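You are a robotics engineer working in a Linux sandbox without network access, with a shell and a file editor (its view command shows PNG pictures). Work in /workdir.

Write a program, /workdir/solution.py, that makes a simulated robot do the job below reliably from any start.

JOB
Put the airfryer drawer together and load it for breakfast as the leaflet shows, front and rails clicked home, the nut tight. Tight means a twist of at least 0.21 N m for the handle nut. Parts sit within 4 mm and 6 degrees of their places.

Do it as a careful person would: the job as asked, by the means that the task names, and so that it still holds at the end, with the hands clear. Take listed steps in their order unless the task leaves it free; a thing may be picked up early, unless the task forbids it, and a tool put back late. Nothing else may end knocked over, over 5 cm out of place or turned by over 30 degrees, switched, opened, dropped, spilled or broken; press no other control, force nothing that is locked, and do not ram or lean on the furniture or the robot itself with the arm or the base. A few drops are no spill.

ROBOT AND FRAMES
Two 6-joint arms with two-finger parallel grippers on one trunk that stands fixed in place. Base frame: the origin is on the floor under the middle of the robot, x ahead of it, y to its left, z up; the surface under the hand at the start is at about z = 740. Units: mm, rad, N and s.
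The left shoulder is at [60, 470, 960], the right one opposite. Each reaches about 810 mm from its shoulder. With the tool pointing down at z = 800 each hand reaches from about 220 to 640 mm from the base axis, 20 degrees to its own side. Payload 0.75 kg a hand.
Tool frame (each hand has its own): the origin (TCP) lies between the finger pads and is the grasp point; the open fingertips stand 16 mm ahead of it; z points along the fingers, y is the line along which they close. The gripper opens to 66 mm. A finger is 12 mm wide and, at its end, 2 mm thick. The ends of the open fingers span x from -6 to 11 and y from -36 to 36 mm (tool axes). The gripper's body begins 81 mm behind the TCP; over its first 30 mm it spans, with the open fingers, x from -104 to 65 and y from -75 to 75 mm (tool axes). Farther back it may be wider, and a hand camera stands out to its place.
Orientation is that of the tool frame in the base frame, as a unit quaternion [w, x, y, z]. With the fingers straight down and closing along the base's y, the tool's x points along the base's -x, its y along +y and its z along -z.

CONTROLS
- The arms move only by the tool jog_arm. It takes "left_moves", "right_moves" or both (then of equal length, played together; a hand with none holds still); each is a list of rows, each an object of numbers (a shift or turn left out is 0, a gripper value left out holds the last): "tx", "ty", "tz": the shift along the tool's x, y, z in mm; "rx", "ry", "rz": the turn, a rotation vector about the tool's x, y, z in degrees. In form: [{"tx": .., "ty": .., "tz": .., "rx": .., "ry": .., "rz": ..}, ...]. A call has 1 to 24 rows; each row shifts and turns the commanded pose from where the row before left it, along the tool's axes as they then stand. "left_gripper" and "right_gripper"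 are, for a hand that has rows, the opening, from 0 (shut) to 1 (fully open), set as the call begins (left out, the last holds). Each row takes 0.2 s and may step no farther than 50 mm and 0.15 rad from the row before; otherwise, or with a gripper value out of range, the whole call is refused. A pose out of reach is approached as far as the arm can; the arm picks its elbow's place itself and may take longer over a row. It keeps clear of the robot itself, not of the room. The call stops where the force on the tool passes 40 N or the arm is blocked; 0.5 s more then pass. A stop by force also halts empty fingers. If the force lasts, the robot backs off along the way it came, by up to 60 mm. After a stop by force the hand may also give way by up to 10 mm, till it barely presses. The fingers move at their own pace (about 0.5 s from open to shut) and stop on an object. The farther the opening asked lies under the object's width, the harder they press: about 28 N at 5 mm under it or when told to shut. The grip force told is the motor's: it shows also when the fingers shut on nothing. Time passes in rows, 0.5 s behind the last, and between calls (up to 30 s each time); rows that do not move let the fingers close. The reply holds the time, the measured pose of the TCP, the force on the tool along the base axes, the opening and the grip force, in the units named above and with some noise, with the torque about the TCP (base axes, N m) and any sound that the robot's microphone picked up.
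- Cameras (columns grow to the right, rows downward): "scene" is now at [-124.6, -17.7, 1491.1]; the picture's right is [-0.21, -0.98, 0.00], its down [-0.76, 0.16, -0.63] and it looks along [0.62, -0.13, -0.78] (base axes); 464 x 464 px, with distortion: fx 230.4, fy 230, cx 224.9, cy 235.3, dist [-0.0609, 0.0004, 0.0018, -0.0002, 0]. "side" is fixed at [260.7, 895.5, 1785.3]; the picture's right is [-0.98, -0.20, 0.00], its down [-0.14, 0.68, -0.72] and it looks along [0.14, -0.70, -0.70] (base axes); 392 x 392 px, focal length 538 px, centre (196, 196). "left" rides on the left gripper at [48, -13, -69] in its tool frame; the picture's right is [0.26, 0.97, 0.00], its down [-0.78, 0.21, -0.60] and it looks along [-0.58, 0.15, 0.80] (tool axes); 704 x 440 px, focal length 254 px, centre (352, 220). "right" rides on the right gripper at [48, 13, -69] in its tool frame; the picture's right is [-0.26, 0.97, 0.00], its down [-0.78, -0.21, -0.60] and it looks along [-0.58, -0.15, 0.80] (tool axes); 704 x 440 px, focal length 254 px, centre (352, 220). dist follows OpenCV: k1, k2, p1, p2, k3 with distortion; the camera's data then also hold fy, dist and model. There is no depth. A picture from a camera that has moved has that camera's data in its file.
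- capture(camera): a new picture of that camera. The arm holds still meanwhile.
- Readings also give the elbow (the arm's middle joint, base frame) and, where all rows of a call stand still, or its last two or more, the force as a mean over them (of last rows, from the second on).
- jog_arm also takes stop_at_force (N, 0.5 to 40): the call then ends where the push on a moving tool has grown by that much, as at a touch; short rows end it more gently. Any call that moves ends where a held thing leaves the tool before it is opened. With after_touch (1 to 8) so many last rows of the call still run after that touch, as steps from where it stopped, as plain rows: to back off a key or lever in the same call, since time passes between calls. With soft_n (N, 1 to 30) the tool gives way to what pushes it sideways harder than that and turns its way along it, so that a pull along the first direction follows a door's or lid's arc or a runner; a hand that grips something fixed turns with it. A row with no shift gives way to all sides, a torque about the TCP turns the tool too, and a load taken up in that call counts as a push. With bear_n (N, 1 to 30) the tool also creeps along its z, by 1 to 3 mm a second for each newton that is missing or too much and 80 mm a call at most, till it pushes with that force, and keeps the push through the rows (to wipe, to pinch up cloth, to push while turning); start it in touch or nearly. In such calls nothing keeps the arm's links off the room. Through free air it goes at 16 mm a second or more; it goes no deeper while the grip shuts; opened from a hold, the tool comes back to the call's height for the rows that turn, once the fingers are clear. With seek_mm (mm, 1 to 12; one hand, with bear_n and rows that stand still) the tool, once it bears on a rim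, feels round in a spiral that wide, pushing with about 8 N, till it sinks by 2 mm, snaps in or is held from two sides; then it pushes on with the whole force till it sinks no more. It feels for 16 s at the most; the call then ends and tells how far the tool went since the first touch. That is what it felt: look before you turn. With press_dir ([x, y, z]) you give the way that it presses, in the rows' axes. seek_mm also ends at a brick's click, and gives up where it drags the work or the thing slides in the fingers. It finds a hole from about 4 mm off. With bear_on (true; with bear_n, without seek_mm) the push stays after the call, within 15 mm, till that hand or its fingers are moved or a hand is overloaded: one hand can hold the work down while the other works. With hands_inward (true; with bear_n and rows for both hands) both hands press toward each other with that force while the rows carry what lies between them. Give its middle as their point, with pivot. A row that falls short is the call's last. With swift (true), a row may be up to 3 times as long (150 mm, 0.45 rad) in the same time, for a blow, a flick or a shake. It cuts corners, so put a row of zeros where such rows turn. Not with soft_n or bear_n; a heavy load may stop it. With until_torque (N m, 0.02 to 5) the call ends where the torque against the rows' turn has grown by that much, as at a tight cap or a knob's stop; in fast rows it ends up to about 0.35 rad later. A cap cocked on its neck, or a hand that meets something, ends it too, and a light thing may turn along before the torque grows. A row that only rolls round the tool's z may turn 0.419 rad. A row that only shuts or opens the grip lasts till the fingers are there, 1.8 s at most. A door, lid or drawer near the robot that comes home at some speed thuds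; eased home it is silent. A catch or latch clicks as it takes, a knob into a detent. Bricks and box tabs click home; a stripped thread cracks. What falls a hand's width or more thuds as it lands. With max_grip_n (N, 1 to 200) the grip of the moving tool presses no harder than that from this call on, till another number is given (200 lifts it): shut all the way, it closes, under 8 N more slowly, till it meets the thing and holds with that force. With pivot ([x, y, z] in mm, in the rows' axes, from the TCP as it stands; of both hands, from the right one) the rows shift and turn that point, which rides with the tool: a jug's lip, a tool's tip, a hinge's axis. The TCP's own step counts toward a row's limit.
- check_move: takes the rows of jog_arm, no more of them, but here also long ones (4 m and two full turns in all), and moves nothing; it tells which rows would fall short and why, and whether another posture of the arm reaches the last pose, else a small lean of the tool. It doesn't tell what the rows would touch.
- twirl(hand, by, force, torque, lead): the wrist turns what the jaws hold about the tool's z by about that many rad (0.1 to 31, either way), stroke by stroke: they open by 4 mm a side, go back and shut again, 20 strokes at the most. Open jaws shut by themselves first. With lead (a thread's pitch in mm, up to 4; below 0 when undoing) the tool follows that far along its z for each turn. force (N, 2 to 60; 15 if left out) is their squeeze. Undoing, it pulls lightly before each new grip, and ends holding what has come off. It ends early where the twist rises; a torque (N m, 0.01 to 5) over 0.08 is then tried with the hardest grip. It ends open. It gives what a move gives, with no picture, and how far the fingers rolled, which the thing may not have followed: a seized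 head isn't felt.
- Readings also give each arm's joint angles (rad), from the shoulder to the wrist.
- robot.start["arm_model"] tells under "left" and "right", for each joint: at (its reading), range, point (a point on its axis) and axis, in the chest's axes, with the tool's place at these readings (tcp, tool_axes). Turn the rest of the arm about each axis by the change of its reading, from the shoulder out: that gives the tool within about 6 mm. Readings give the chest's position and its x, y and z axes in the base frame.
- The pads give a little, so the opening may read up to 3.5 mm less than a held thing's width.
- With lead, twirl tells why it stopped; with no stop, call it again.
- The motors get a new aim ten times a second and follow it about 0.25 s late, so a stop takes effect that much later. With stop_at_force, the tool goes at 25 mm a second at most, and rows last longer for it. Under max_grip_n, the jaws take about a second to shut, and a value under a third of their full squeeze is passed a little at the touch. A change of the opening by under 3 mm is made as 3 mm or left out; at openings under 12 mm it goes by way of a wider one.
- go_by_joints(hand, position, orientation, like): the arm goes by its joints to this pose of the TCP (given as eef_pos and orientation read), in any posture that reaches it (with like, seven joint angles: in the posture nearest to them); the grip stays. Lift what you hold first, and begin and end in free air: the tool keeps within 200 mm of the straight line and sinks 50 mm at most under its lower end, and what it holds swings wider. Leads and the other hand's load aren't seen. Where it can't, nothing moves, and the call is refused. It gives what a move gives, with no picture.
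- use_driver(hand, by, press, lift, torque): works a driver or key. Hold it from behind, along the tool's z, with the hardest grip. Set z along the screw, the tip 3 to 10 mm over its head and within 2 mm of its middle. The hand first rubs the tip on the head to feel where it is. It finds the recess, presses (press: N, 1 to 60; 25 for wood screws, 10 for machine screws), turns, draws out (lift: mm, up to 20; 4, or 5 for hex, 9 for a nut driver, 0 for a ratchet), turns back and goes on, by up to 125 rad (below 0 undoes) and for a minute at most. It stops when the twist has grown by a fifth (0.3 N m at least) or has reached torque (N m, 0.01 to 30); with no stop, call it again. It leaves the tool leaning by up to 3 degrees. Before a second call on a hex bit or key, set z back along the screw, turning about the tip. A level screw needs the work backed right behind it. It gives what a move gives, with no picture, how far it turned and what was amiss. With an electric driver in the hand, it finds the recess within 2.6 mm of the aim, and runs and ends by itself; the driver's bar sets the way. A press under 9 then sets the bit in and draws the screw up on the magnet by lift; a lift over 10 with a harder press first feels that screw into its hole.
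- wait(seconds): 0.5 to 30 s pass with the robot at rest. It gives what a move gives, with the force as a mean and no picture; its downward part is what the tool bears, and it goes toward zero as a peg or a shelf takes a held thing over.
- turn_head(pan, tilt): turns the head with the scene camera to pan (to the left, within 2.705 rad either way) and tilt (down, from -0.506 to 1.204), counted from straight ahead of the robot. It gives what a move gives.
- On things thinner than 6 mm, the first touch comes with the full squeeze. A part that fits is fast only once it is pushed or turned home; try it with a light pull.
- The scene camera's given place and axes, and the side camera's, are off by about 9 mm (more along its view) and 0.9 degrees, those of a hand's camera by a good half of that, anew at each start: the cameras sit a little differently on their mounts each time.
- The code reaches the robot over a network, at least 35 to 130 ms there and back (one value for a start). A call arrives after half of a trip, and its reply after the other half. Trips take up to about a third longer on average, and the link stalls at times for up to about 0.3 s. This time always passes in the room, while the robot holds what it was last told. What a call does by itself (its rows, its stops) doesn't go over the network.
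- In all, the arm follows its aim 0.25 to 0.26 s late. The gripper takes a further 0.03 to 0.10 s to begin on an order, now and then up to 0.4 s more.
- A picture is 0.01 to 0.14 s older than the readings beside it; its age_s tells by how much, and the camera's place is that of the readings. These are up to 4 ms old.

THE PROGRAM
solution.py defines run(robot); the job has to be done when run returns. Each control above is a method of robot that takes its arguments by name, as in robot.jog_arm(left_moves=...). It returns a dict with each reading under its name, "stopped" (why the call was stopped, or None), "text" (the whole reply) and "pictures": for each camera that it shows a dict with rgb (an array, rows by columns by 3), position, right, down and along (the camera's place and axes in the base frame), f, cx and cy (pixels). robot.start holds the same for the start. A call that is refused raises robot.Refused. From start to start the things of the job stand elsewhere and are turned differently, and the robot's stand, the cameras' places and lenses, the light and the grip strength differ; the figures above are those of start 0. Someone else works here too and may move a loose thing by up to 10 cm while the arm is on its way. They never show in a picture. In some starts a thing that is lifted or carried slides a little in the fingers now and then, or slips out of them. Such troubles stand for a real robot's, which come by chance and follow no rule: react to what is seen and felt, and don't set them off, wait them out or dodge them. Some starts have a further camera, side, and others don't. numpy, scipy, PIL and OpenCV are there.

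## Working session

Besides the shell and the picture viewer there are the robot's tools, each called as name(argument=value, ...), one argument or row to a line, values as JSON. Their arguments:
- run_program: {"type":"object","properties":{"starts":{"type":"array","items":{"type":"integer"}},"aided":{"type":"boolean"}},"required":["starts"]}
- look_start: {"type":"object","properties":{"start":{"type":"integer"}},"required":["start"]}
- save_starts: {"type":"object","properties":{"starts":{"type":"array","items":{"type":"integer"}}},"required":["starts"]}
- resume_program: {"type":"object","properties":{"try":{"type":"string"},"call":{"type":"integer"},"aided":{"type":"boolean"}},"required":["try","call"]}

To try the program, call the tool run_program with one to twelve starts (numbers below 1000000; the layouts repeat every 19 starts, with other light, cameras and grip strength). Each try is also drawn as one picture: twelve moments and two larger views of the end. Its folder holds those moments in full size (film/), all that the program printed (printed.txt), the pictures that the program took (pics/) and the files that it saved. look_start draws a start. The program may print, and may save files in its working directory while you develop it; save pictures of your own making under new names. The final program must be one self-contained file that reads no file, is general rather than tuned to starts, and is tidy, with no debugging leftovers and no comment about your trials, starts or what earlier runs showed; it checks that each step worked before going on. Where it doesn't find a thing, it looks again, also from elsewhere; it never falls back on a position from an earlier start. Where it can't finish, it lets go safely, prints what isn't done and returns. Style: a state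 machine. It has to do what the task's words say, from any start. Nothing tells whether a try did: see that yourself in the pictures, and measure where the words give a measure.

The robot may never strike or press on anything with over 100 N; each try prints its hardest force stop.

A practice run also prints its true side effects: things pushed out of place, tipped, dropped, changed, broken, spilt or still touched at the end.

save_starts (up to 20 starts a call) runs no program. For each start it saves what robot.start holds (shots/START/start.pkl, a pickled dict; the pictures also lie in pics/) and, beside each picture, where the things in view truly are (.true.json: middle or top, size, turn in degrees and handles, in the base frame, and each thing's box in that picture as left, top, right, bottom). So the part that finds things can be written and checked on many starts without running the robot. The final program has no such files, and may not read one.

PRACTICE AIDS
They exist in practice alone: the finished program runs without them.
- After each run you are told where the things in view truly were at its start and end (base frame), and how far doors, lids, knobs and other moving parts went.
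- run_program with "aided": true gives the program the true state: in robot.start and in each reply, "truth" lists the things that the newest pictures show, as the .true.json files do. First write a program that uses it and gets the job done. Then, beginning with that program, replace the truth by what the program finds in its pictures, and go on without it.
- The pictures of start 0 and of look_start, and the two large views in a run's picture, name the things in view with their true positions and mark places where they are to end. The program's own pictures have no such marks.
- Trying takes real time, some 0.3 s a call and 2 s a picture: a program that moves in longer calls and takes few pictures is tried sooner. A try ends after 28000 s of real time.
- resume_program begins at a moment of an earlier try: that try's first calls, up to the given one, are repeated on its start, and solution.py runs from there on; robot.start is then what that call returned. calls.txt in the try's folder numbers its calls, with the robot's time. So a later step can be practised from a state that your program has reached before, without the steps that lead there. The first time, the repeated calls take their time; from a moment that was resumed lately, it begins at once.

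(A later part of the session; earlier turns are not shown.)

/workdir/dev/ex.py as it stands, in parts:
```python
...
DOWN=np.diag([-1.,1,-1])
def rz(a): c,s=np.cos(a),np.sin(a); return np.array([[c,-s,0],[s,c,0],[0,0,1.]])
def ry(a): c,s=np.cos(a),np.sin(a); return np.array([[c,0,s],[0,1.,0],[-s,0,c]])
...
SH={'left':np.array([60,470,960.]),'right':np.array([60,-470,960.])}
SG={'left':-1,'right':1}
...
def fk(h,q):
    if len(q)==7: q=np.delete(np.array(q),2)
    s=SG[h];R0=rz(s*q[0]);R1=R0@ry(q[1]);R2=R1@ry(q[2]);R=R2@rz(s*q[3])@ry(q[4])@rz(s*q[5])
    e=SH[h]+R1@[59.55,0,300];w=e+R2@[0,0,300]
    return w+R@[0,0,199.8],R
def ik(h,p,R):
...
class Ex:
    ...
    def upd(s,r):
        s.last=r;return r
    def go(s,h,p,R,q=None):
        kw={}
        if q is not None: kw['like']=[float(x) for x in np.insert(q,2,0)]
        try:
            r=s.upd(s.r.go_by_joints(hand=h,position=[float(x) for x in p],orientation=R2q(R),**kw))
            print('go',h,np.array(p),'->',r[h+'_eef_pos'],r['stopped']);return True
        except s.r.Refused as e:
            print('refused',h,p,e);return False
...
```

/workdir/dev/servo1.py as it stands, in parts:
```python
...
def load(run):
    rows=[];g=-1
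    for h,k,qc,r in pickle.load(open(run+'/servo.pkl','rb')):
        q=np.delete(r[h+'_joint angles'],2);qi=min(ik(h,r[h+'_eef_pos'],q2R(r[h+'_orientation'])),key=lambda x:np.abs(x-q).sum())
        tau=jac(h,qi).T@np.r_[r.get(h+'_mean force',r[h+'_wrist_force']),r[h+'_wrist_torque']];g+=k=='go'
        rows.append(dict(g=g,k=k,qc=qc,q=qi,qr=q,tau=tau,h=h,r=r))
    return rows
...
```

```bash
cd /workdir; cat dev/shapes0.py dev/ov0.py dev/fit0.py dev/fit1.py dev/kin1.py dev/fin1.py dev/sheet.py; cat shots/0/pics/*scene*.true.json | head -80; ls shots/0 shots/0/pics
```

```text
import sys
G={}
for f in ('a_geom','b_shape'): exec(open(f'/workdir/src/{f}.py').read(),globals())
P0=dict(pa=95,pb=78,pr=12,ph=80,pw=3,pf=3,lx=118,ly=62,lz=8,tx=107,tt=2,ty=40,tw=12,tz=34,gx=84,gw=2.5,gz=76,
 fx=9,fh=84,bx=39,by=15,bz0=22,bz1=44,sx=25,sr=3,sz=76,stz0=70,stz1=76,sty=80,
 hx0=-14,hx1=18,hw=12,hr=3.6,hp0=28,hp1=80,hpw=8,hz=17,hhz=16,hrr=4,
 nr=14.5,nh=15,nhr=3,
 rc=16,rt=2.5,rn=3,rnw=7,rnz=21,rp=40,rs=2,rsz=12,
 qz=18,qt=2,qx=42,qy=36,qr=20,kx=5,ky=14,
 mr0=17,mr1=19,mz1=22,mr2=23.5,mri=21.5,
 sl=62,sg0=-104,sg1=-86,srr=2,rkx=78,rkw=5,rky0=-424,rky1=-264)
def make(p):
    S={};g=type('p',(),p)
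    s=Shape(4.)
    s.outline(np.vstack([round_rectangle(g.pa-g.pf,g.pb-g.pf,g.pr-g.pf,0),round_rectangle(g.pa-.3*g.pf,g.pb-.3*g.pf,g.pr-.3*g.pf,.3*g.pf),round_rectangle(g.pa,g.pb,g.pr,g.pf),round_rectangle(g.pa,g.pb,g.pr,g.ph)]),tone=-1)
    a,b=g.pa-.5,g.pb-.5
    for k in(1,-1):
        s.block(box(-a+8,a-8,k*b,k*(b-2),3,g.ph)).block(box(k*a,k*(a-2),-b+8,b-8,3,g.ph))
        s.solid(box(g.tx-g.tt,g.tx+g.tt,k*g.ty-g.tw,k*g.ty+g.tw,g.lz,g.tz))
        for j in(1,-1):
            s.block(np.array([(j*x,k*y,z) for x,y in((a,b-8),(a-3,b-3),(a-8,b),(a-8,b-2),(a-2,b-8)) for z in(3,g.ph)]))
            s.solid(box(j*g.gx-g.gw,j*g.gx+g.gw,k*80,k*(g.pb-g.pw),g.gz,83),tone=-1)
    s.block(box(-a+2,a-2,-b+2,b-2,2,4)).solid(box(g.pa-2,g.lx,-g.ly,g.ly,0,g.lz),tone=-1)
    S['pan']=s.done()
    s=Shape(4.).solid(box(-g.fx,g.fx,-85,85,0,g.fh),tone=-1).solid(box(g.fx-1,g.bx,-g.by,g.by,g.bz0,g.bz1),tone=-1)
    s.solid(lathe((g.sr,g.bz1),(g.sr,g.sz),x=g.sx,n=12))
    s.mark([(g.fx+.2,y,z) for y,z in((-g.sty,g.stz0),(g.sty,g.stz0),(g.sty,g.stz1),(-g.sty,g.stz1))],(1,0,0),tone=1)
    S['front']=s.done()
    s=Shape(3.).solid(box(g.hx0,g.hx1,-14,14,0,g.hhz),tone=-1).solid(np.vstack([round_rectangle(g.hw-k,g.hz/2-k,g.hrr-k,x,n=4)[:,[2,0,1]]+[0,0,g.hz/2] for x,k in((g.hx1-1,0),(g.hx0+100-g.hrr,0),(g.hx0+100-.3*g.hrr,.3*g.hrr),(g.hx0+100,.95*g.hrr))]),tone=-1,crease=0)
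    s.mark(ring(g.hr,g.hhz,n=12),tone=-1).mark(rectangle(g.hp0,g.hp1,-g.hpw,g.hpw,18),tone=-1)
    S['handle']=s.done()
    S['nut']=Shape(3.).solid(lathe((g.nr,0),(g.nr,g.nh))).mark(ring(g.nhr,g.nh,n=12),tone=-1).done()
    s=Shape(3.).solid(box(-80,80,-5.5,5.5,0,g.rc))
    c=[(k-1.5)*g.rp for k in range(4)]
    for a,b in zip([None]+c,c+[None]):
        o=[(-80,g.rc),(-80,26)] if a is None else [(a+g.rn,g.rc),(a+g.rn,g.rnz),(a+g.rnw,26)]
        o+=[(80,g.rc),(80,26)] if b is None else [(b-g.rn,g.rc),(b-g.rn,g.rnz),(b-g.rnw,26)]
        s.solid(np.array([(x,k*g.rt,z) for x,z in o for k in(1,-1)]))
    S['rail']=s.done()
    s=Shape(4.).solid(box(-88,88,-73,73,g.qz-g.qt,g.qz)).solid(box(-g.kx,g.kx,-g.ky,g.ky,g.qz,50),tone=-1)
    for i in(1,-1):
        for j in(1,-1): s.mark(ring(g.qr,g.qz,i*g.qx,j*g.qy))
    S['plate']=s.done()
    S['mould']=Shape(3.).solid(lathe((g.mr0,0),(g.mr1,g.mz1))).solid(lathe((g.mr1,g.mz1),(g.mr2,40))).done()
    s=Shape(4.);X=lambda P:P[:,[0,2,1]]
    s.solid(X(lathe((5,-g.sl),(9,-g.sl+2.5),(11,-g.sl+7),(11,g.sl-7),(9,g.sl-2.5),(5,g.sl),n=20)),crease=0).solid(X(lathe((g.srr,g.sg1),(g.srr,104),n=8))).solid(X(lathe((4,g.sg0),(4,g.sg1),n=12)),tone=-1)
    S['spit']=s.done()
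    S['board']=Shape(10.).solid(box(-450,450,-165,165,-8,0),crease=0).done()
    return S
from shapes0 import *
from sheet import *
np.set_printoptions(precision=2,suppress=True,linewidth=170)
L=pickle.load(open('/workdir/runs/005_start0/log.pkl','rb'))
def Z(x,y,z,a): return pose((x,y,z),rz(a*DEG))
W=[('pan',Z(495,-99.5,748,-90)),('front',Z(500,-289,748,-90)),('handle',Z(365,-244,748,-90)),('nut',Z(308,-280,748,0)),('rail',Z(365,-100,748,-90)),
 ('rail',Z(322,-116,753.5,82)@pose(R=rx(90*DEG))@pose((0,0,-13))),('plate',Z(535,117,748,-19)),('mould',Z(280,211,748,0)),('mould',Z(352,76,748,0)),('mould',Z(360,167,748,0)),('mould',Z(411,311,748,0)),
 *[('spit',Z(436,-404-40*k,763,-90)) for k in range(4)],('board',Z(440,-120,748,-90))]
def cam_of(p):
    U,_,V=np.linalg.svd(np.c_[p['right'],p['down'],p['along']]);return pose(p['position'],U@V)
FM={}
for h in('left','right'):
    ims=np.array([l['pic']['rgb'].max(2) for l in L if l['cam']==h]);m=(np.sort(ims,0)[-2 if h=='right' else -1]<62).astype(np.uint8);m[:130]=0
    FM[h]=cv2.dilate(cv2.morphologyEx(m,cv2.MORPH_CLOSE,np.ones((5,5))),np.ones((7,7)))
def proj(C,P): X=(P-C[:3,3])@C[:3,:3];return X[:,:2]/np.maximum(X[:,2:],1e-3)*254.5+[351.5,219.5],X[:,2]
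def visible(S,W,C,h,shape=(440,704)):
    out=[]
    for k,(n,T) in enumerate(W):
        s=S[n];eye=apply(inv(T),C[:3,3]);v=unit(eye-s.point);f1=np.sum(v*s.n1,1);f2=np.sum(v*s.n2,1)
        mark=s.sharp<0;sil=(f1*f2<0)&~mark;cre=(f1>0)&(f2>0)&(s.sharp>0);ok=sil|cre|(mark&(f1>.15))
        P=apply(T,s.point);uv,z=proj(C,P);ok&=(z>20)&(uv[:,0]>3)&(uv[:,0]<shape[1]-4)&(uv[:,1]>3)&(uv[:,1]<shape[0]-4)
        i=np.flatnonzero(ok);i=i[FM[h][uv[i,1].astype(int),uv[i,0].astype(int)]==0]
        for n2,T2 in W:
            if len(i): I=inv(T2);i=i[~S[n2].hides(apply(I,C[:3,3]),apply(I,P[i]))]
        out.append((i,np.where(cre,s.sharp,1)[i]*s.weight[i],np.where(cre,0,s.tone)[i]))
    return out
def draw(S,W,C,l,z=2,ctr=None,size=None):
    im=gam(l['pic']['rgb'],.6);size=size or(704*z,440*z);ctr=ctr or(351.5,219.5);o=np.array(size)/2-z*np.array(ctr)
    im=cv2.warpAffine(im,np.array([[z,0,o[0]],[0,z,o[1]]],float),size,flags=cv2.INTER_CUBIC)
    for (n,T),(i,w,t) in zip(W,visible(S,W,C,l['cam'])):
        s=S[n]
        if not len(i):continue
        d=s.along[i]*s.length[i,None]*.25
        for a,b in zip(proj(C,apply(T,s.point[i]-d))[0],proj(C,apply(T,s.point[i]+d))[0]):
            cv2.line(im,tuple(((a*z+o)*16).astype(int)),tuple(((b*z+o)*16).astype(int)),(0,255,0),1,cv2.LINE_AA,4)
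    return im
if __name__=='__main__':
    S=make(P0)
    sheet([draw(S,W,cam_of(L[i]['pic']),L[i],1) for i in(0,4,9,10,21,24)],2,'/workdir/view/s.png')
from ov0 import *
from scipy.spatial import cKDTree
def feat(rgb):
    f=cv2.GaussianBlur(rgb.astype(np.float32),(0,0),.6);return f
def measure(F,uv,nv,tone,R):
    s=np.arange(-R-1,R+1.01,.5);tv=np.c_[-nv[:,1],nv[:,0]];acc=0
    for o in(-1.5,0,1.5):
        p=(uv+o*tv)[:,None]+s[None,:,None]*nv[:,None];acc=acc+cv2.remap(F,p[...,0].astype('f'),p[...,1].astype('f'),cv2.INTER_LINEAR,borderMode=cv2.BORDER_REPLICATE)/3
    d=(acc[:,2:]-acc[:,:-2]);m=acc[:,1:-1].mean(2);dl=d.mean(2);dc=np.linalg.norm(d-dl[...,None],axis=2)
    dl=np.where(dl*tone[:,None]>0,dl*.3,dl);g=np.hypot(dl,dc*.8)
    pk=(g[:,1:-1]>g[:,:-2])&(g[:,1:-1]>=g[:,2:]);den=g[:,:-2]-2*g[:,1:-1]+g[:,2:]
    pos=s[2:-2]+.5*np.clip(.5*(g[:,:-2]-g[:,2:])/np.minimum(den,-1e-6),-.5,.5)
    c=g[:,1:-1]/(1.5+.04*m[:,1:-1]);st=pk*c**2/(1+c**2)
    return pos,st
def gather(S,W,C,l):
    out=[]
    for k,((n,T),(i,w,t)) in enumerate(zip(W,visible(S,W,C,l['cam']))):
        s=S[n]
        if not len(i):continue
        P=apply(T,s.point[i]);A=s.along[i]@T[:3,:3].T;O=(s.n1[i]*(s.sharp[i,None]>=0)+s.n2[i])@T[:3,:3].T
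        uv,z=proj(C,P);tv=proj(C,P+.1*A)[0]-uv;ln=np.linalg.norm(tv,axis=1)*10*s.length[i];tv=unit(tv);nv=np.c_[-tv[:,1],tv[:,0]]
        nv*=np.sign(np.sum(nv*(proj(C,P+.1*O)[0]-uv),1)+1e-12)[:,None]
        out.append(np.c_[np.full(len(i),k),i,P,uv,nv,t,w*np.minimum(ln,8)/8])
    return np.vstack(out)
def jac(C,P,nv):
    X=(P-C[:3,3])@C[:3,:3];g=254.5/X[:,2:]*np.c_[nv,-np.sum(nv*X[:,:2],1)/X[:,2]];g=g@C[:3,:3].T
    return g
def soft(pos,st,cur,sig):
    e=pos-cur[:,None];w=st*np.exp(-.5*(e/sig)**2);t=w.sum(1)
    return (w*e).sum(1)/(t+1e-9),t/(t+.15)
def fitcam(S,W,C,l,F,sigs=(8,6,5,4,3,2.5,2,1.5,1.2,1,.8,.8)):
    C0=C
    for sig in sigs:
        G=gather(S,W,C,l);P,uv,nv=G[:,2:5],G[:,5:7],G[:,7:9];pos,st=measure(F,uv,nv,G[:,9],int(3*sig+2))
        g=jac(C,P,nv);J=np.c_[-g,-np.cross(P-C[:3,3],g)];d=np.zeros(6);Pi=np.diag([1/100]*3+[1/(4*DEG)**2]*3)
        for it in range(4):
            r,w=soft(pos,st,J@d,sig);w=w*G[:,10]/sig**2*.3
            d+=np.linalg.solve(J.T@(J*w[:,None])+Pi,J.T@(w*r)-Pi@(between(C0,C)+d))
        C=nudge(C,d)
    r,w=soft(pos,st,J@d,.8);return C,(w*G[:,10]).sum()/G[:,10].sum()
def dshape(S,p):
    D={}
    for k in p:
        q=dict(p);q[k]+=.05;S2=make(q)
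        for n in S:
            a,b=S[n],S2[n]
            if a.point.shape==b.point.shape and np.allclose(a.point,b.point):continue
            f=lambda s:np.c_[s.point,20*(s.n1+s.n2),20*np.abs(s.along)]
            j=cKDTree(f(b)).query(f(a))[1];d=b.point[j]-a.point;d-=a.along*np.sum(d*a.along,1,keepdims=True);d/=.05
            d[np.linalg.norm(d,axis=1)>2.5]=0;D[k]=(n,d)
    return D
def joint(p,W,Cs,Fs,sig,fixed=(),use=None):
    S=make(p);D={k:v for k,v in dshape(S,p).items() if k not in fixed};K=list(D);nW=len(W);n=len(K)+6*nW+6*len(Cs);rows=[]
    for c,(C,l,F) in enumerate(zip(Cs,L,Fs)):
        if use is not None and c not in use: continue
        G=gather(S,W,C,l);P,uv,nv=G[:,2:5],G[:,5:7],G[:,7:9];pos,st=measure(F,uv,nv,G[:,9],int(3*sig+2));g=jac(C,P,nv)
        J=np.zeros((len(G),n));o=len(K)+6*nW+6*c;J[:,o:o+6]=np.c_[-g,-np.cross(P-C[:3,3],g)]
        for k,(nm,T) in enumerate(W):
            m=G[:,0]==k;i=G[m,1].astype(int);o=len(K)+6*k;J[m,o:o+6]=np.c_[g[m],np.cross(P[m]-T[:3,3],g[m])]
            for a,key in enumerate(K):
                if D[key][0]==nm: J[m,a]=np.sum(g[m]*(D[key][1][i]@T[:3,:3].T),1)
        from scipy.sparse import csr_matrix
        rows.append((csr_matrix(J),pos,st,G[:,10]))
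    pr=np.r_[np.full(len(K),1.),np.concatenate([[.05,.05,.001,1e-5,1e-5,1e-4] if nm=='board' else [1,1,.3 if nm=='spit' else .001,1e-5,1e-5,.01] for nm,T in W]),np.tile([5,5,5,.05,.05,.05],len(Cs))]
    d=np.zeros(n)
    for it in range(5):
        H=np.diag(1/pr**2);b=-d/pr**2;sc=[]
        for J,pos,st,wt in rows:
            r,w=soft(pos,st,J@d,sig);sc.append((w*wt).sum()/wt.sum());w=w*wt/sig**2*.3;H+=(J.T@J.multiply(w[:,None])).toarray();b+=J.T@(w*r)
        d+=np.linalg.solve(H,b)
    p=dict(p)
    for a,k in enumerate(K):p[k]=float(p[k]+d[a])
    W=[(nm,nudge(T,d[len(K)+6*k:][:6])) for k,(nm,T) in enumerate(W)];Cs=[nudge(C,d[len(K)+6*nW+6*c:][:6]) for c,C in enumerate(Cs)]
    return p,W,Cs,np.array(sc)
Fs=[feat(l['pic']['rgb']) for l in L]
if __name__=='__main__':
    p=dict(P0);S=make(p);Cs=[]
    for l,F in zip(L,Fs):
        C0=cam_of(l['pic']);C,sc=fitcam(S,W,C0,l,F);d=between(C0,C);print(l['tag'],round(sc,2),d[:3],d[3:]/DEG);Cs.append(C)
    for sig in(3,2.5,2,1.5,1.2,1):
        p,W,Cs,sc=joint(p,W,Cs,Fs,sig,fixed=('fx','hx0'));print(sig,sc.mean())
    print(sc);print({k:round(v,1) for k,v in p.items()})
    pickle.dump((p,W,Cs),open('fit0.pkl','wb'));S=make(p)
    sheet([draw(S,W,Cs[i],L[i],1) for i in(0,4,9,10,21,24)],2,'/workdir/view/s.png')
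from fit0 import *
p,W,Cs=pickle.load(open('fit0.pkl','rb'));p.update(pw=3,hrr=4,hz=17.6,pb=78)
S=make(p)
C0=cam_of(L[10]['pic']);Cs[10],sc=fitcam(S,W,nudge(C0,np.r_[8,1,-3,1.2*DEG,-1.8*DEG,-1*DEG]),L[10],Fs[10]);print(sc)
for sig in(1.5,1.2,1,.8,.8):
    p,W,Cs,sc=joint(p,W,Cs,Fs,sig,fixed=('hx0','pw','mri'));print(sig,sc.mean())
print(sc);print({k:round(v,1) for k,v in p.items()})
for n,T in W: print(n,T[:3,3],yaw_of(T)/DEG)
pickle.dump((p,W,Cs),open('fit1.pkl','wb'));S=make(p)
sheet([draw(S,W,Cs[i],L[i],z,c,(660,440)) for i,c,z in((4,(345,110),3),(3,(400,230),4),(5,(345,125),3.5),(10,(350,100),3),(28,(350,120),4),(21,(180,60),5))],2,'/workdir/view/s.png')
from ov0 import *
import ex
from scipy.optimize import least_squares
p,W,Cs=pickle.load(open('fit1.pkl','rb'))
rows=[]
for l,C in zip(L,Cs):
    h=l['cam']
    if h!='right':continue
    r=l['read'];Tt=pose(r[h+'_eef_pos'],from_quaternion(r[h+'_orientation']));q=np.delete(np.array(r[h+'_joint angles']),2);Tf=pose(*ex.fk(h,q))
    Cr=cam_of(l['pic']);M=inv(Tt)@Cr;E=inv(Cr)@C
    d=between(Tf,Tt)
    print(q,'fk',d[:3],'mount',M[:3,3],'err(cam)',E[:3,3],rotvec(E[:3,:3])/DEG,r[h+'_wrist_force'])
    rows.append((q,Cr,C,M))
M0=rows[0][3]
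def frames(q):
    R0=rz(q[0]);R1=R0@ry(q[1]);R2=R1@ry(q[2]);R3=R2@rz(q[3]);R4=R3@ry(q[4]);R5=R4@rz(q[5]);s=np.array([60,-470,960.]);e=s+R1@[59.55,0,300];w=e+R2@[0,0,300]
    ax=[UP,R0[:,1],R1[:,1],R2[:,2],R3[:,1],R4[:,2]];pt=[s,s,e,w,w,w]
    ms=[(1,.79,s+R1@[20,0,200]),(2,.32,e+R2@[0,0,105]),(3,.41,e+R2@[0,0,250]),(4,.12,w+R4@[0,0,45]),(5,.42,w+R5@[-5,0,90]),(5,.17,w+R5@[0,0,150])]
    tau=np.array([sum(np.cross(c-pt[j],[0,0,-9.81*m])@ax[j] for k,m,c in ms if k>=j)/1000 for j in range(6)])
    return pose(w+R5@[0,0,199.8],R5),tau
def res(x,mode):
    out=[]
    for q,Cr,C,M in rows:
        T,tau=frames(q);dq=x[:6].copy()
        if mode>=1:dq+=x[12:18]*tau*.01
        if mode>=2:dq+=x[18:24]*np.tanh(tau/.02)
        T2=frames(q+dq)[0];Cp=T2@inv(T)@Cr@pose(x[6:9],rot(x[9:12]));d=between(Cp,C);out.append(np.r_[d[:3],d[3:]*200])
    return np.r_[np.concatenate(out),x[:6],x[12:18]*.01,x[18:24],x[6:9]*.01,x[9:12]*5]
for mode in(0,1,2):
    s=least_squares(res,np.zeros(24),args=(mode,),loss='soft_l1');r=s.fun[:6*len(rows)].reshape(-1,6)
    print(mode,'off',s.x[:6]/DEG,'cam',s.x[6:9],s.x[9:12]/DEG,'k',s.x[12:18],'bl',s.x[18:]/DEG,'rms',r[:,:3].std(0),r[:,3:].std(0)/200/DEG)
print(np.c_[r[:,:3],r[:,3:]/200/DEG,[frames(x[0])[1] for x in rows]])
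from fit0 import measure,soft,feat,jac,proj,gam,sheet,pickle
from shapes0 import *
import ex
np.set_printoptions(precision=3,suppress=True,linewidth=170)
data=[]
for s in range(8):
    L=pickle.load(open(f'/workdir/runs/006_start{s}/log.pkl','rb'))
    for h in('right','left'):
        data.append((h,[(l['read'][h+'_grip_width'],l['pic']['rgb'],feat(l['pic']['rgb'])) for l in L[:8] if l['cam']==h]))
# lines: two end points each
lines=np.array([[[6.4,.5,16],[-3.4,.5,16]],[[-3.6,.7,14],[-10,5,-30]],[[7,3,14],[19,18,-25]],[[.8,2.6,-5],[6,5.5,-33]],[[-.3,2.6,-5],[-5,5,-30]]],float)
tone=[-1,-1,-1,-1,-1];out=np.array([[0,0,1],[-1,0,0],[1,0,0],[1,0,0],[-1,0,0.]])
def samples(lines,w):
    R=[]
    for k,(a,b) in enumerate(lines):
        n=5 if k==0 else 14
        for t in(np.arange(n)+.5)/n:
            for s in(1,-1):
                p=a+(b-a)*t;R.append(np.r_[p[0],s*(p[1]+w/2),p[2],(b-a)*[1,s,1],out[k],k,t,s])
    return np.array(R)
def meas(C,lines,w,F,R):
    S=samples(lines,w);P=S[:,:3];uv=proj(C,P)[0];tv=unit(proj(C,P+.01*S[:,3:6])[0]-uv);nv=np.c_[-tv[:,1],tv[:,0]]
    nv*=np.sign(np.sum(nv*(proj(C,P+.1*S[:,6:9])[0]-uv),1))[:,None]
    ok=(uv[:,0]>4)&(uv[:,0]<700)&(uv[:,1]<436)&~((w<40)&(S[:,9]!=2)&(S[:,11]*C[1,3]>0))
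    pos,st=measure(F,uv,nv,np.full(len(S),-1),R);return S[ok],jac(C,P,nv)[ok],pos[ok],st[ok]
Cs=[]
def fitc(C,pics,sigs):
    for sig in sigs:
        M=[meas(C,lines,w,F,int(3*sig+2)) for w,_,F in pics];S,g,pos,st=[np.vstack(x) for x in zip(*M)]
        J=np.c_[-g,-np.cross(S[:,:3]-C[:3,3],g)];r,w=soft(pos,st,np.zeros(len(S)),sig);w0=w;w=w/sig**2*(S[:,9]<3 if sig>3 else 1)
        C=nudge(C,np.linalg.solve(J.T@(J*w[:,None])+np.diag([.01]*3+[3000]*3),J.T@(w*r)))
    return C,w0.mean()
M0={h:pose(ex.CAMP[h],ex.CAMR[h]) for h in('left','right')}

from scipy.optimize import least_squares
C0=nudge(M0['right'],np.r_[-4.9,-1.95,6.85,.16*DEG,0,-.6*DEG])
man={0:[(66,-1,268.3,215),(66,1,450.3,176.3),(66,-1,256.5,194),(66,1,450,147.5),(33,-1,310,205),(33,-1,300.5,183.5)],
1:[(66,-1,268.3,215),(66,-1,221,439),(66,1,450.3,176.3),(66,1,592,439),(33,-1,310,205),(33,-1,282,439),(16.5,-1,331,201),(16.5,-1,316,439)],
2:[(66,-1,256.5,194),(66,-1,20,324),(66,1,452,147.5),(66,1,700,171),(33,-1,300.5,183.5),(33,-1,100,310),(33,1,399,160),(33,1,630,210)],
3:[(66,-1,243.5,241.5),(66,-1,111,377),(66,1,477.5,193),(66,1,652,307),(33,-1,293,231),(33,-1,198,366),(33,1,416.5,206),(33,1,507,329)],
4:[(66,-1,243.5,241.5),(66,-1,192,439),(66,1,477.5,193),(66,1,626,439),(33,-1,293,231),(33,-1,260,439),(33,1,416.5,206),(33,1,511,439)]}
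for k in range(1,5):
    def res(x):
        r=[]
        for w,s,u,v in man[k]:
            P=lines[k].copy();P[:,:2]=x.reshape(2,2);P[:,1]=s*(P[:,1]+w/2);a,b=proj(C0,P)[0];t=unit(b-a);r.append((u-a[0])*t[1]-(v-a[1])*t[0])
        return r
    o=least_squares(res,lines[k][:,:2].ravel());lines[k][:,:2]=o.x.reshape(2,2);print(k,o.fun,lines[k].ravel())
for h,pics in data:
    best=max((fitc(M0[h]@pose((0,y,z)),pics,(12,8,5,3,2,1.5,1)) for z in(-10,0,10) for y in(-4,4)),key=lambda t:t[1]);Cs.append(best[0]);print(best[1])
for sig in(1.5,1,1,.8,.8):
    n=30+6*len(Cs);H=np.zeros((n,n));b=np.zeros(n);sc=[]
    H[:30,:30]=np.diag(np.tile([.05,.05,1e3],10));H[0,0]=H[3,3]=1e3
    for c,((h,pics),C) in enumerate(zip(data,Cs)):
        M=[meas(C,lines,w,F,int(3*sig+2)) for w,_,F in pics];S,g,pos,st=[np.vstack(x) for x in zip(*M)]
        J=np.zeros((len(S),n));o=30+6*c;J[:,o:o+6]=np.c_[-g,-np.cross(S[:,:3]-C[:3,3],g)]
        for i,s in enumerate(S):
            k=int(s[9]);gg=g[i]*[1,s[11],1];J[i,6*k:6*k+3]=gg*(1-s[10]);J[i,6*k+3:6*k+6]=gg*s[10]
        r,w=soft(pos,st,np.zeros(len(S)),sig);sc.append(w.mean());w=w/sig**2;H+=J.T@(J*w[:,None]);b+=J.T@(w*r)
        Pi=np.diag([1/900,1/900,1/3600]+[1/(.4*DEG)**2]*3);H[o:o+6,o:o+6]+=Pi;b[o:o+6]-=Pi@between(M0[h],C)
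    d=np.linalg.solve(H,b);lines=lines+d[:30].reshape(5,2,3);Cs=[nudge(C,d[30+6*c:][:6]) for c,C in enumerate(Cs)]
print(lines.reshape(5,6),np.array(sc))
E=np.array([np.r_[(inv(M0[h])@C)[:3,3],rotvec((inv(M0[h])@C)[:3,:3])/DEG] for (h,_),C in zip(data,Cs)]);print(E);print(E.mean(0),E.std(0))
print(np.array([between(M0[h],C) for (h,_),C in zip(data,Cs)]).mean(0))
pickle.dump((lines,Cs,[(h,[(w,im) for w,im,_ in p]) for h,p in data]),open('fin1.pkl','wb'))
ims=[]
for c,k in((0,0),(3,1),(5,2),(8,0)):
    w,im,_=data[c][1][k];im=gam(im,.5)
    for p in proj(Cs[c],samples(lines,w)[:,:3])[0]: cv2.circle(im,tuple((p*16).astype(int)),16,(0,255,0),-1,cv2.LINE_AA,4)
    ims.append(im)
sheet(ims,2,'/workdir/view/s.png')
import sys,pickle,numpy as np,cv2
def sheet(ims,cols,out,labels=None):
    h=max(i.shape[0] for i in ims);w=max(i.shape[1] for i in ims);rows=(len(ims)+cols-1)//cols
    S=np.zeros((rows*h,cols*w,3),np.uint8)
    for k,i in enumerate(ims):
        S[(k//cols)*h:(k//cols)*h+i.shape[0],(k%cols)*w:(k%cols)*w+i.shape[1]]=i
        cv2.putText(S,str(labels[k] if labels else k),((k%cols)*w+4,(k//cols)*h+16),0,.55,(255,255,0),1,cv2.LINE_AA)
    cv2.imwrite(out,S[...,::-1])
def gam(im,g=0.6): return (255*(im/255.)**g).astype(np.uint8)
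if __name__=='__main__':
    L=pickle.load(open(sys.argv[1]+'/log.pkl','rb'));idx=[int(a) for a in sys.argv[2:]] or range(len(L))
    sheet([gam(L[i]['pic']['rgb'],.7) for i in idx],2,'/workdir/view/s.png',[f"{i} {L[i]['tag']}" for i in idx])
{"time_s": 0.0, "things": [{"name": "fryer pan", "centre": [495.0, -111.0, 789.0], "size": [213.0, 160.0, 83.0], "yaw": -90.0, "tilt": 0, "foot_top_z": [748.0, 831.0], "box": [187, 201, 244, 248]}, {"name": "drawer handle", "centre": [365.0, -280.0, 757.0], "size": [100.0, 28.0, 18.0], "yaw": -90.0, "tilt": 0, "foot_top_z": [748.0, 766.0], "box": [250, 240, 275, 251]}, {"name": "crisper plate", "centre": [535.0, 117.0, 773.0], "size": [176.0, 146.0, 50.0], "yaw": -19.0, "tilt": 0, "foot_top_z": [748.0, 798.0], "box": [136, 214, 180, 249]}, {"name": "teal egg mould", "centre": [280.0, 211.0, 768.0], "size": [48.0, 47.0, 40.0], "yaw": -127.0, "tilt": 0, "foot_top_z": [748.0, 788.0], "box": [128, 280, 145, 297]}, {"name": "orange egg mould", "centre": [352.0, 76.0, 768.0], "size": [48.0, 47.0, 40.0], "yaw": -170.0, "tilt": 0, "foot_top_z": [748.0, 788.0], "box": [166, 255, 180, 271]}, {"name": "orange egg mould", "centre": [360.0, 167.0, 768.0], "size": [48.0, 47.0, 40.0], "yaw": 88.0, "tilt": 0, "foot_top_z": [748.0, 788.0], "box": [140, 258, 156, 274]}, {"name": "teal egg mould", "centre": [411.0, 311.0, 768.0], "size": [48.0, 47.0, 40.0], "yaw": 70.0, "tilt": 0, "foot_top_z": [748.0, 788.0], "box": [102, 255, 117, 270]}, {"name": "sausage spit", "centre": [436.0, -404.0, 763.0], "size": [22.0, 208.0, 22.0], "yaw": -90.0, "tilt": 11, "foot_top_z": [750.0, 776.0], "box": [276, 209, 296, 246]}, {"name": "sausage spit", "centre": [436.0, -444.0, 763.0], "size": [22.0, 208.0, 22.0], "yaw": -90.0, "tilt": 11, "foot_top_z": [750.0, 776.0],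 "box": [285, 207, 306, 244]}, {"name": "sausage spit", "centre": [436.0, -484.0, 763.0], "size": [22.0, 208.0, 22.0], "yaw": -90.0, "tilt": 11, "foot_top_z": [750.0, 776.0], "box": [293, 206, 315, 242]}, {"name": "sausage spit", "centre": [436.0, -524.0, 763.0], "size": [22.0, 208.0, 22.0], "yaw": -90.0, "tilt": 11, "foot_top_z": [750.0, 776.0], "box": [300, 204, 324, 240]}, {"name": "drawer front", "centre": [500.0, -304.0, 790.0], "size": [48.0, 170.0, 84.0], "yaw": -90.0, "tilt": 0, "foot_top_z": [748.0, 832.0], "box": [247, 194, 266, 236]}, {"name": "handle nut", "centre": [308.0, -280.0, 755.0], "size": [29.0, 29.0, 15.0], "yaw": -90.0, "tilt": 0, "foot_top_z": [748.0, 763.0], "box": [264, 253, 272, 261]}, {"name": "notched rail", "centre": [365.0, -100.0, 761.0], "size": [160.0, 11.0, 26.0], "yaw": -90.0, "tilt": 0, "foot_top_z": [748.0, 774.0], "box": [199, 247, 240, 260]}, {"name": "notched rail", "centre": [322.0, -116.0, 753.0], "size": [160.0, 11.0, 26.0], "yaw": 82.0, "tilt": 90, "foot_top_z": [748.0, 759.0], "box": [205, 257, 247, 268]}, {"name": "white kitchen board", "centre": [440.0, -120.0, 755.0], "size": [900.0, 330.0, 31.0], "yaw": -90.0, "tilt": 0, "foot_top_z": [740.0, 771.0], "box": [104, 197, 338, 301]}]}shots/0:
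pics
start.pkl

shots/0/pics:
000_left.json
000_left.png
000_left.true.json
000_right.json
000_right.png
000_right.true.json
000_scene.json
000_scene.png
000_scene.true.json
000_side.json
000_side.png
000_side.true.json
```

View /workdir/start0/pics/000_scene.png

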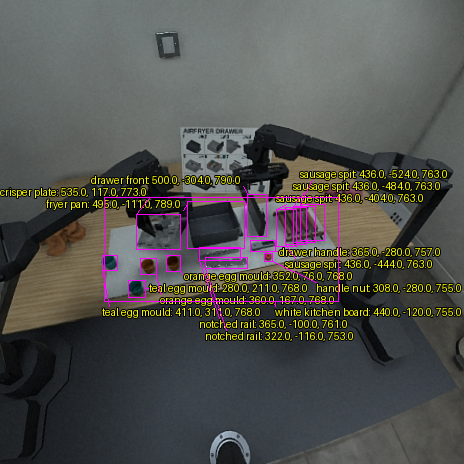

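View /workdir/start0/pics/000_side.png

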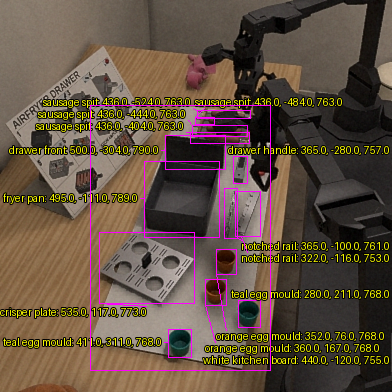

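```bash
cd /workdir; python3 dev/sheet.py runs/005_start0 0 4 9 10 21 24; python3 - <<'E'
import json,glob,pickle,numpy as np
for s in range(19):
    t=json.load(open(f'/workdir/shots/{s}/pics/000_scene.true.json'))['things']
    st=pickle.load(open(f'/workdir/shots/{s}/start.pkl','rb'))
    sh={'fryer pan':'pan','drawer handle':'han','crisper plate':'pla','teal egg mould':'T','orange egg mould':'O','drawer front':'fro','handle nut':'nut','notched rail':'rail','white kitchen board':'B'}
    print(s,' '.join(f"{sh[x['name']]}({x['centre'][0]:.0f},{x['centre'][1]:.0f}"+(f",{x['yaw']:.0f}" if sh[x['name']] not in('T','O','nut') else '')+(f",t{x['tilt']}" if x['tilt'] else '')+')' for x in sorted(t,key=lambda x:x['name']) if x['name'] in sh),list(st['pictures']))
E
```

```text
0 pla(535,117,-19) fro(500,-304,-90) han(365,-280,-90) pan(495,-111,-90) nut(308,-280) rail(365,-100,-90) rail(322,-116,82,t90) O(352,76) O(360,167) T(280,211) T(411,311) B(440,-120,-90) ['scene', 'right', 'left', 'side']
1 pla(559,236,88) fro(550,-254,-90) han(415,-230,-90) pan(545,-61,-90) nut(371,-212) rail(415,-50,-90) rail(363,-50,-90) O(330,355) O(406,274) T(330,223) T(504,490) B(490,-70,-90) ['scene', 'right', 'left', 'side']
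2 pla(599,175,176,t3) fro(552,-310,-88) han(416,-290,-88) pan(588,-123,131) nut(343,-303) rail(411,-110,-88) rail(359,-112,-88) O(321,221) O(475,300) T(322,49) T(479,380) B(486,-128,-88) ['scene', 'right', 'left', 'side']
3 pla(589,145,146) fro(550,-297,-90) han(315,-375,106,t14) pan(623,-132,96) nut(358,-273) rail(414,-93,-90) rail(355,-78,-100,t90) O(327,155) O(409,185) T(360,281) T(482,335) B(489,-113,-90) ['scene', 'right', 'left', 'side']
4 pla(545,127,-69) fro(500,-304,-90) han(365,-280,-90) pan(495,-111,-90) nut(308,-280) rail(365,-100,-90) rail(313,-100,-90) O(298,123) O(355,205) T(277,242) T(472,381) B(440,-120,-90) ['scene', 'right', 'left', 'side']
5 pla(570,361,-29,t4) fro(541,-204,-91) han(437,-258,-4) pan(538,-15,178) nut(330,-175) rail(408,1,-91) rail(343,5,-90,t90) O(325,323) O(401,306) T(466,156) T(402,386) B(482,-20,-91) ['scene', 'right', 'left', 'side']
6 pla(584,121,152) fro(539,-309,-89) han(404,-287,-89) pan(558,-153,-86) nut(355,-296) rail(401,-107,-89) rail(349,-108,-89) O(326,31) O(459,333,t26) T(393,85) T(520,368) B(476,-126,-89) ['scene', 'right', 'left', 'side']
7 pla(623,112,-105,t4) fro(550,-354,-90) han(415,-330,-90) pan(590,-210,-163) nut(358,-330) rail(403,-139,87,t90) rail(363,-150,-90) O(315,60,t22) O(485,294,t17) T(386,294,t18) T(407,151) B(490,-170,-90) ['scene', 'right', 'left', 'side']
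8 pla(572,382,82) fro(540,-170,-91) han(351,-220,176) pan(610,56,-102) nut(349,-143) rail(409,36,-91) rail(357,37,-91) O(365,179) O(405,341) T(327,328) T(428,534) B(484,15,-91) ['scene', 'right', 'left', 'side']
9 pla(638,199,-99,t4) fro(550,-304,-90) han(348,-358,-1) pan(615,-111,108) nut(358,-280) rail(415,-100,-90) rail(365,-82,76,t90) O(332,278) O(503,308) T(441,40) T(431,299) B(490,-120,-90) ['scene', 'right', 'left', 'side']
10 pla(534,286,-49) fro(500,-254,-90) han(265,-385,91,t23) pan(545,-69,60) nut(294,-215) rail(365,-50,-90) rail(313,-50,-90) O(404,125) O(355,255) T(277,139) T(354,377) B(440,-70,-90) ['scene', 'right', 'left', 'side']
11 pla(605,207,-7,t3) fro(550,-204,-90) han(410,-162,-77) pan(579,-33,72) nut(358,-180) rail(433,11,97,t90) rail(363,0,-90) O(313,411,t20) O(491,523) T(315,184,t23) T(439,396) B(490,-20,-90) ['scene', 'right', 'left', 'side']
12 pla(554,221,-9,t3) fro(504,-197,-91) han(370,-171,-91) pan(541,19,-177) nut(313,-171) rail(371,9,-91) rail(319,9,-91) O(301,223) O(495,402) T(328,142) T(356,320) B(446,-12,-91) ['scene', 'right', 'left', 'side']
13 pla(630,116,-106,t4) fro(550,-304,-90) han(415,-280,-90) pan(600,-136,168) nut(366,-261) rail(415,-100,-90) rail(363,-100,-90) O(408,70) O(407,349,t14) T(336,220) T(483,289) B(490,-120,-90) ['scene', 'right', 'left', 'side']
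14 pla(551,189,61) fro(550,-304,-90) han(326,-423,-52) pan(629,-145,-89) nut(358,-280) rail(415,-100,-90) rail(363,-100,-90) O(335,186) O(532,384) T(338,88) T(405,285) B(490,-120,-90) ['scene', 'right', 'left', 'side']
15 pla(590,236,-151) fro(556,-217,-88) han(305,-166,97) pan(572,-29,77) nut(369,-216) rail(416,-17,-88) rail(364,-18,-88) O(357,200) O(397,288) T(341,111) T(444,409) B(491,-35,-88) ['scene', 'right', 'left', 'side']
16 pla(557,341,-89) fro(545,-58,14,t90) han(344,-271,-70) pan(623,130,-88) nut(363,-83) rail(411,43,-102,t90) rail(365,97,-89) O(305,411,t16) O(400,403) T(369,229) T(515,483) B(492,80,-89) ['scene', 'right', 'left', 'side']
17 pla(625,154,-97,t4) fro(550,-304,-90) han(309,-408,77,t12) pan(596,-104,0) nut(358,-280) rail(415,-100,-90) rail(363,-100,-90) O(343,130) O(405,205) T(431,60) T(449,297) B(490,-120,-90) ['scene', 'right', 'left', 'side']
18 pla(532,285,74) fro(503,-161,-89) han(379,-145,75) pan(530,47,-175) nut(310,-140) rail(365,41,-89) rail(313,40,-89) O(278,443) O(429,483,t20) T(322,217) T(349,426) B(440,22,-89) ['scene', 'right', 'left', 'side']
```

View /workdir/view/s.png

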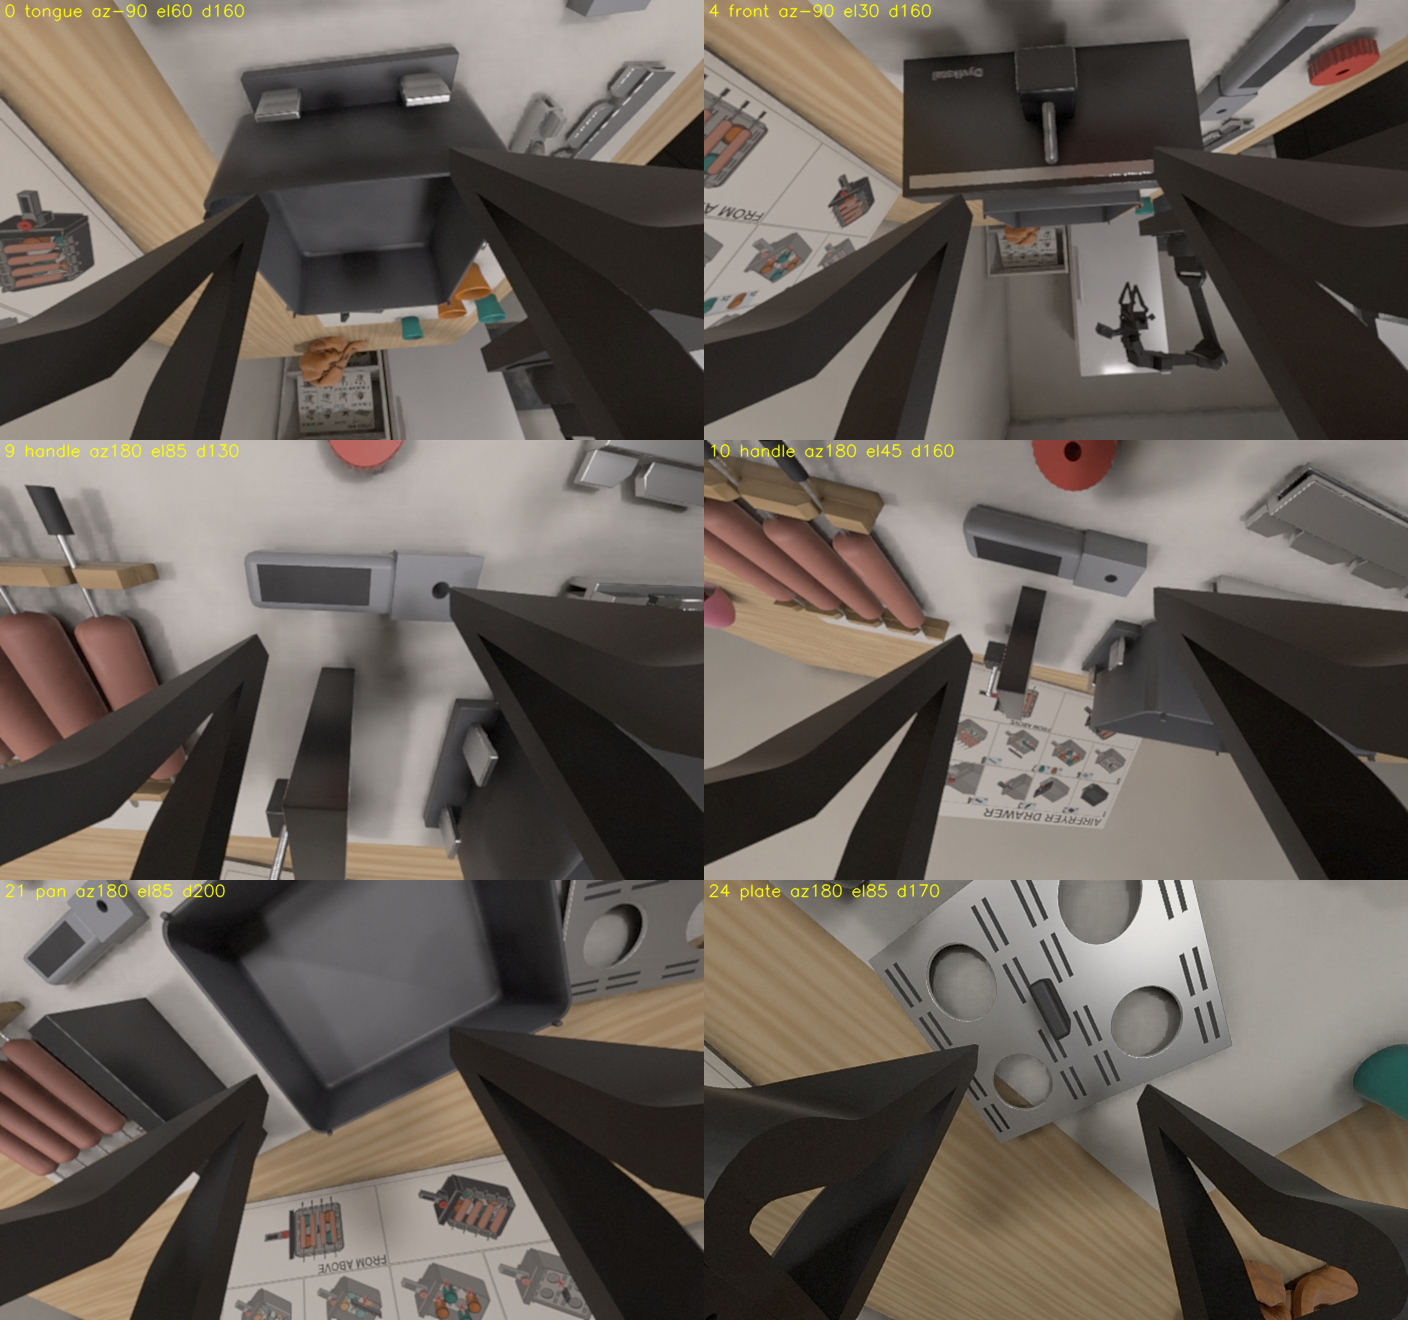

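```bash
cd /workdir
cat > solution.py <<'E'
import sys; sys.path.insert(0,'/workdir/dev')
from ex import *
def run(robot):
    e=Ex(robot);log=[];H=('left','right');cmd={}
    def rec(tag,r):
        e.upd(r);log.append(dict(tag=tag,t=r['clock'],cmd={h:cmd[h].copy() for h in H},r={k:v for k,v in r.items() if k not in('pictures','text')}))
    def rows(h,dq,n,still=0):
        out=[]
        for k in range(n):
            p0,R0=fk(h,cmd[h]);cmd[h]=cmd[h]+dq/n;p1,R1=fk(h,cmd[h])
            out.append(dict(zip(('tx','ty','tz','rx','ry','rz'),map(float,[*(R0.T@(p1-p0)),*(Rot.from_matrix(R0.T@R1).as_rotvec()/D)]))))
        return out+[{'tz':0}]*still
    def jog(tag,dq,n,still=0): rec(tag,robot.jog_arm(**{h+'_moves':rows(h,np.array(dq,float)*1e-3,n,still) for h in H}))
    rng=np.random.default_rng(0)
    for P,(x,y,z,t) in enumerate(((400,400,930,0),(420,130,900,0),(520,110,950,30),(300,200,1100,0))):
        for h in H:
            s=-SG[h];p=np.array([x,s*y,z]);a=np.arctan2(p[1]-SH[h][1],p[0]-60);R=rz(a)@ry(-t*D)@DOWN
            q=min(ik(h,p,R),key=lambda q:abs(q[3]));e.go(h,p,R,q);cmd[h]=q
        rec(f'{P} go',e.last)
        for w in(.5,1,2,4,8): rec(f'{P} w{w}',robot.wait(seconds=w))
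        for s in(1,-1):
            jog(f'{P} ramp{s}',[s*40]*6,4)
            for w in(.5,1,2,4,8,16): rec(f'{P} w{w}',robot.wait(seconds=w))
        for s in(1,-1):
            for k in range(12): jog(f'{P} step{s}',[s*3]*6,1)
        for k in range(20):
            d=rng.normal(size=6)*15;n=int(rng.integers(1,5));jog(f'{P} rnd{n}',d,n);jog(f'{P} back{n}',-d,n)
    pickle.dump(log,open('servo.pkl','wb'))
E
```

```text
(no output)
```

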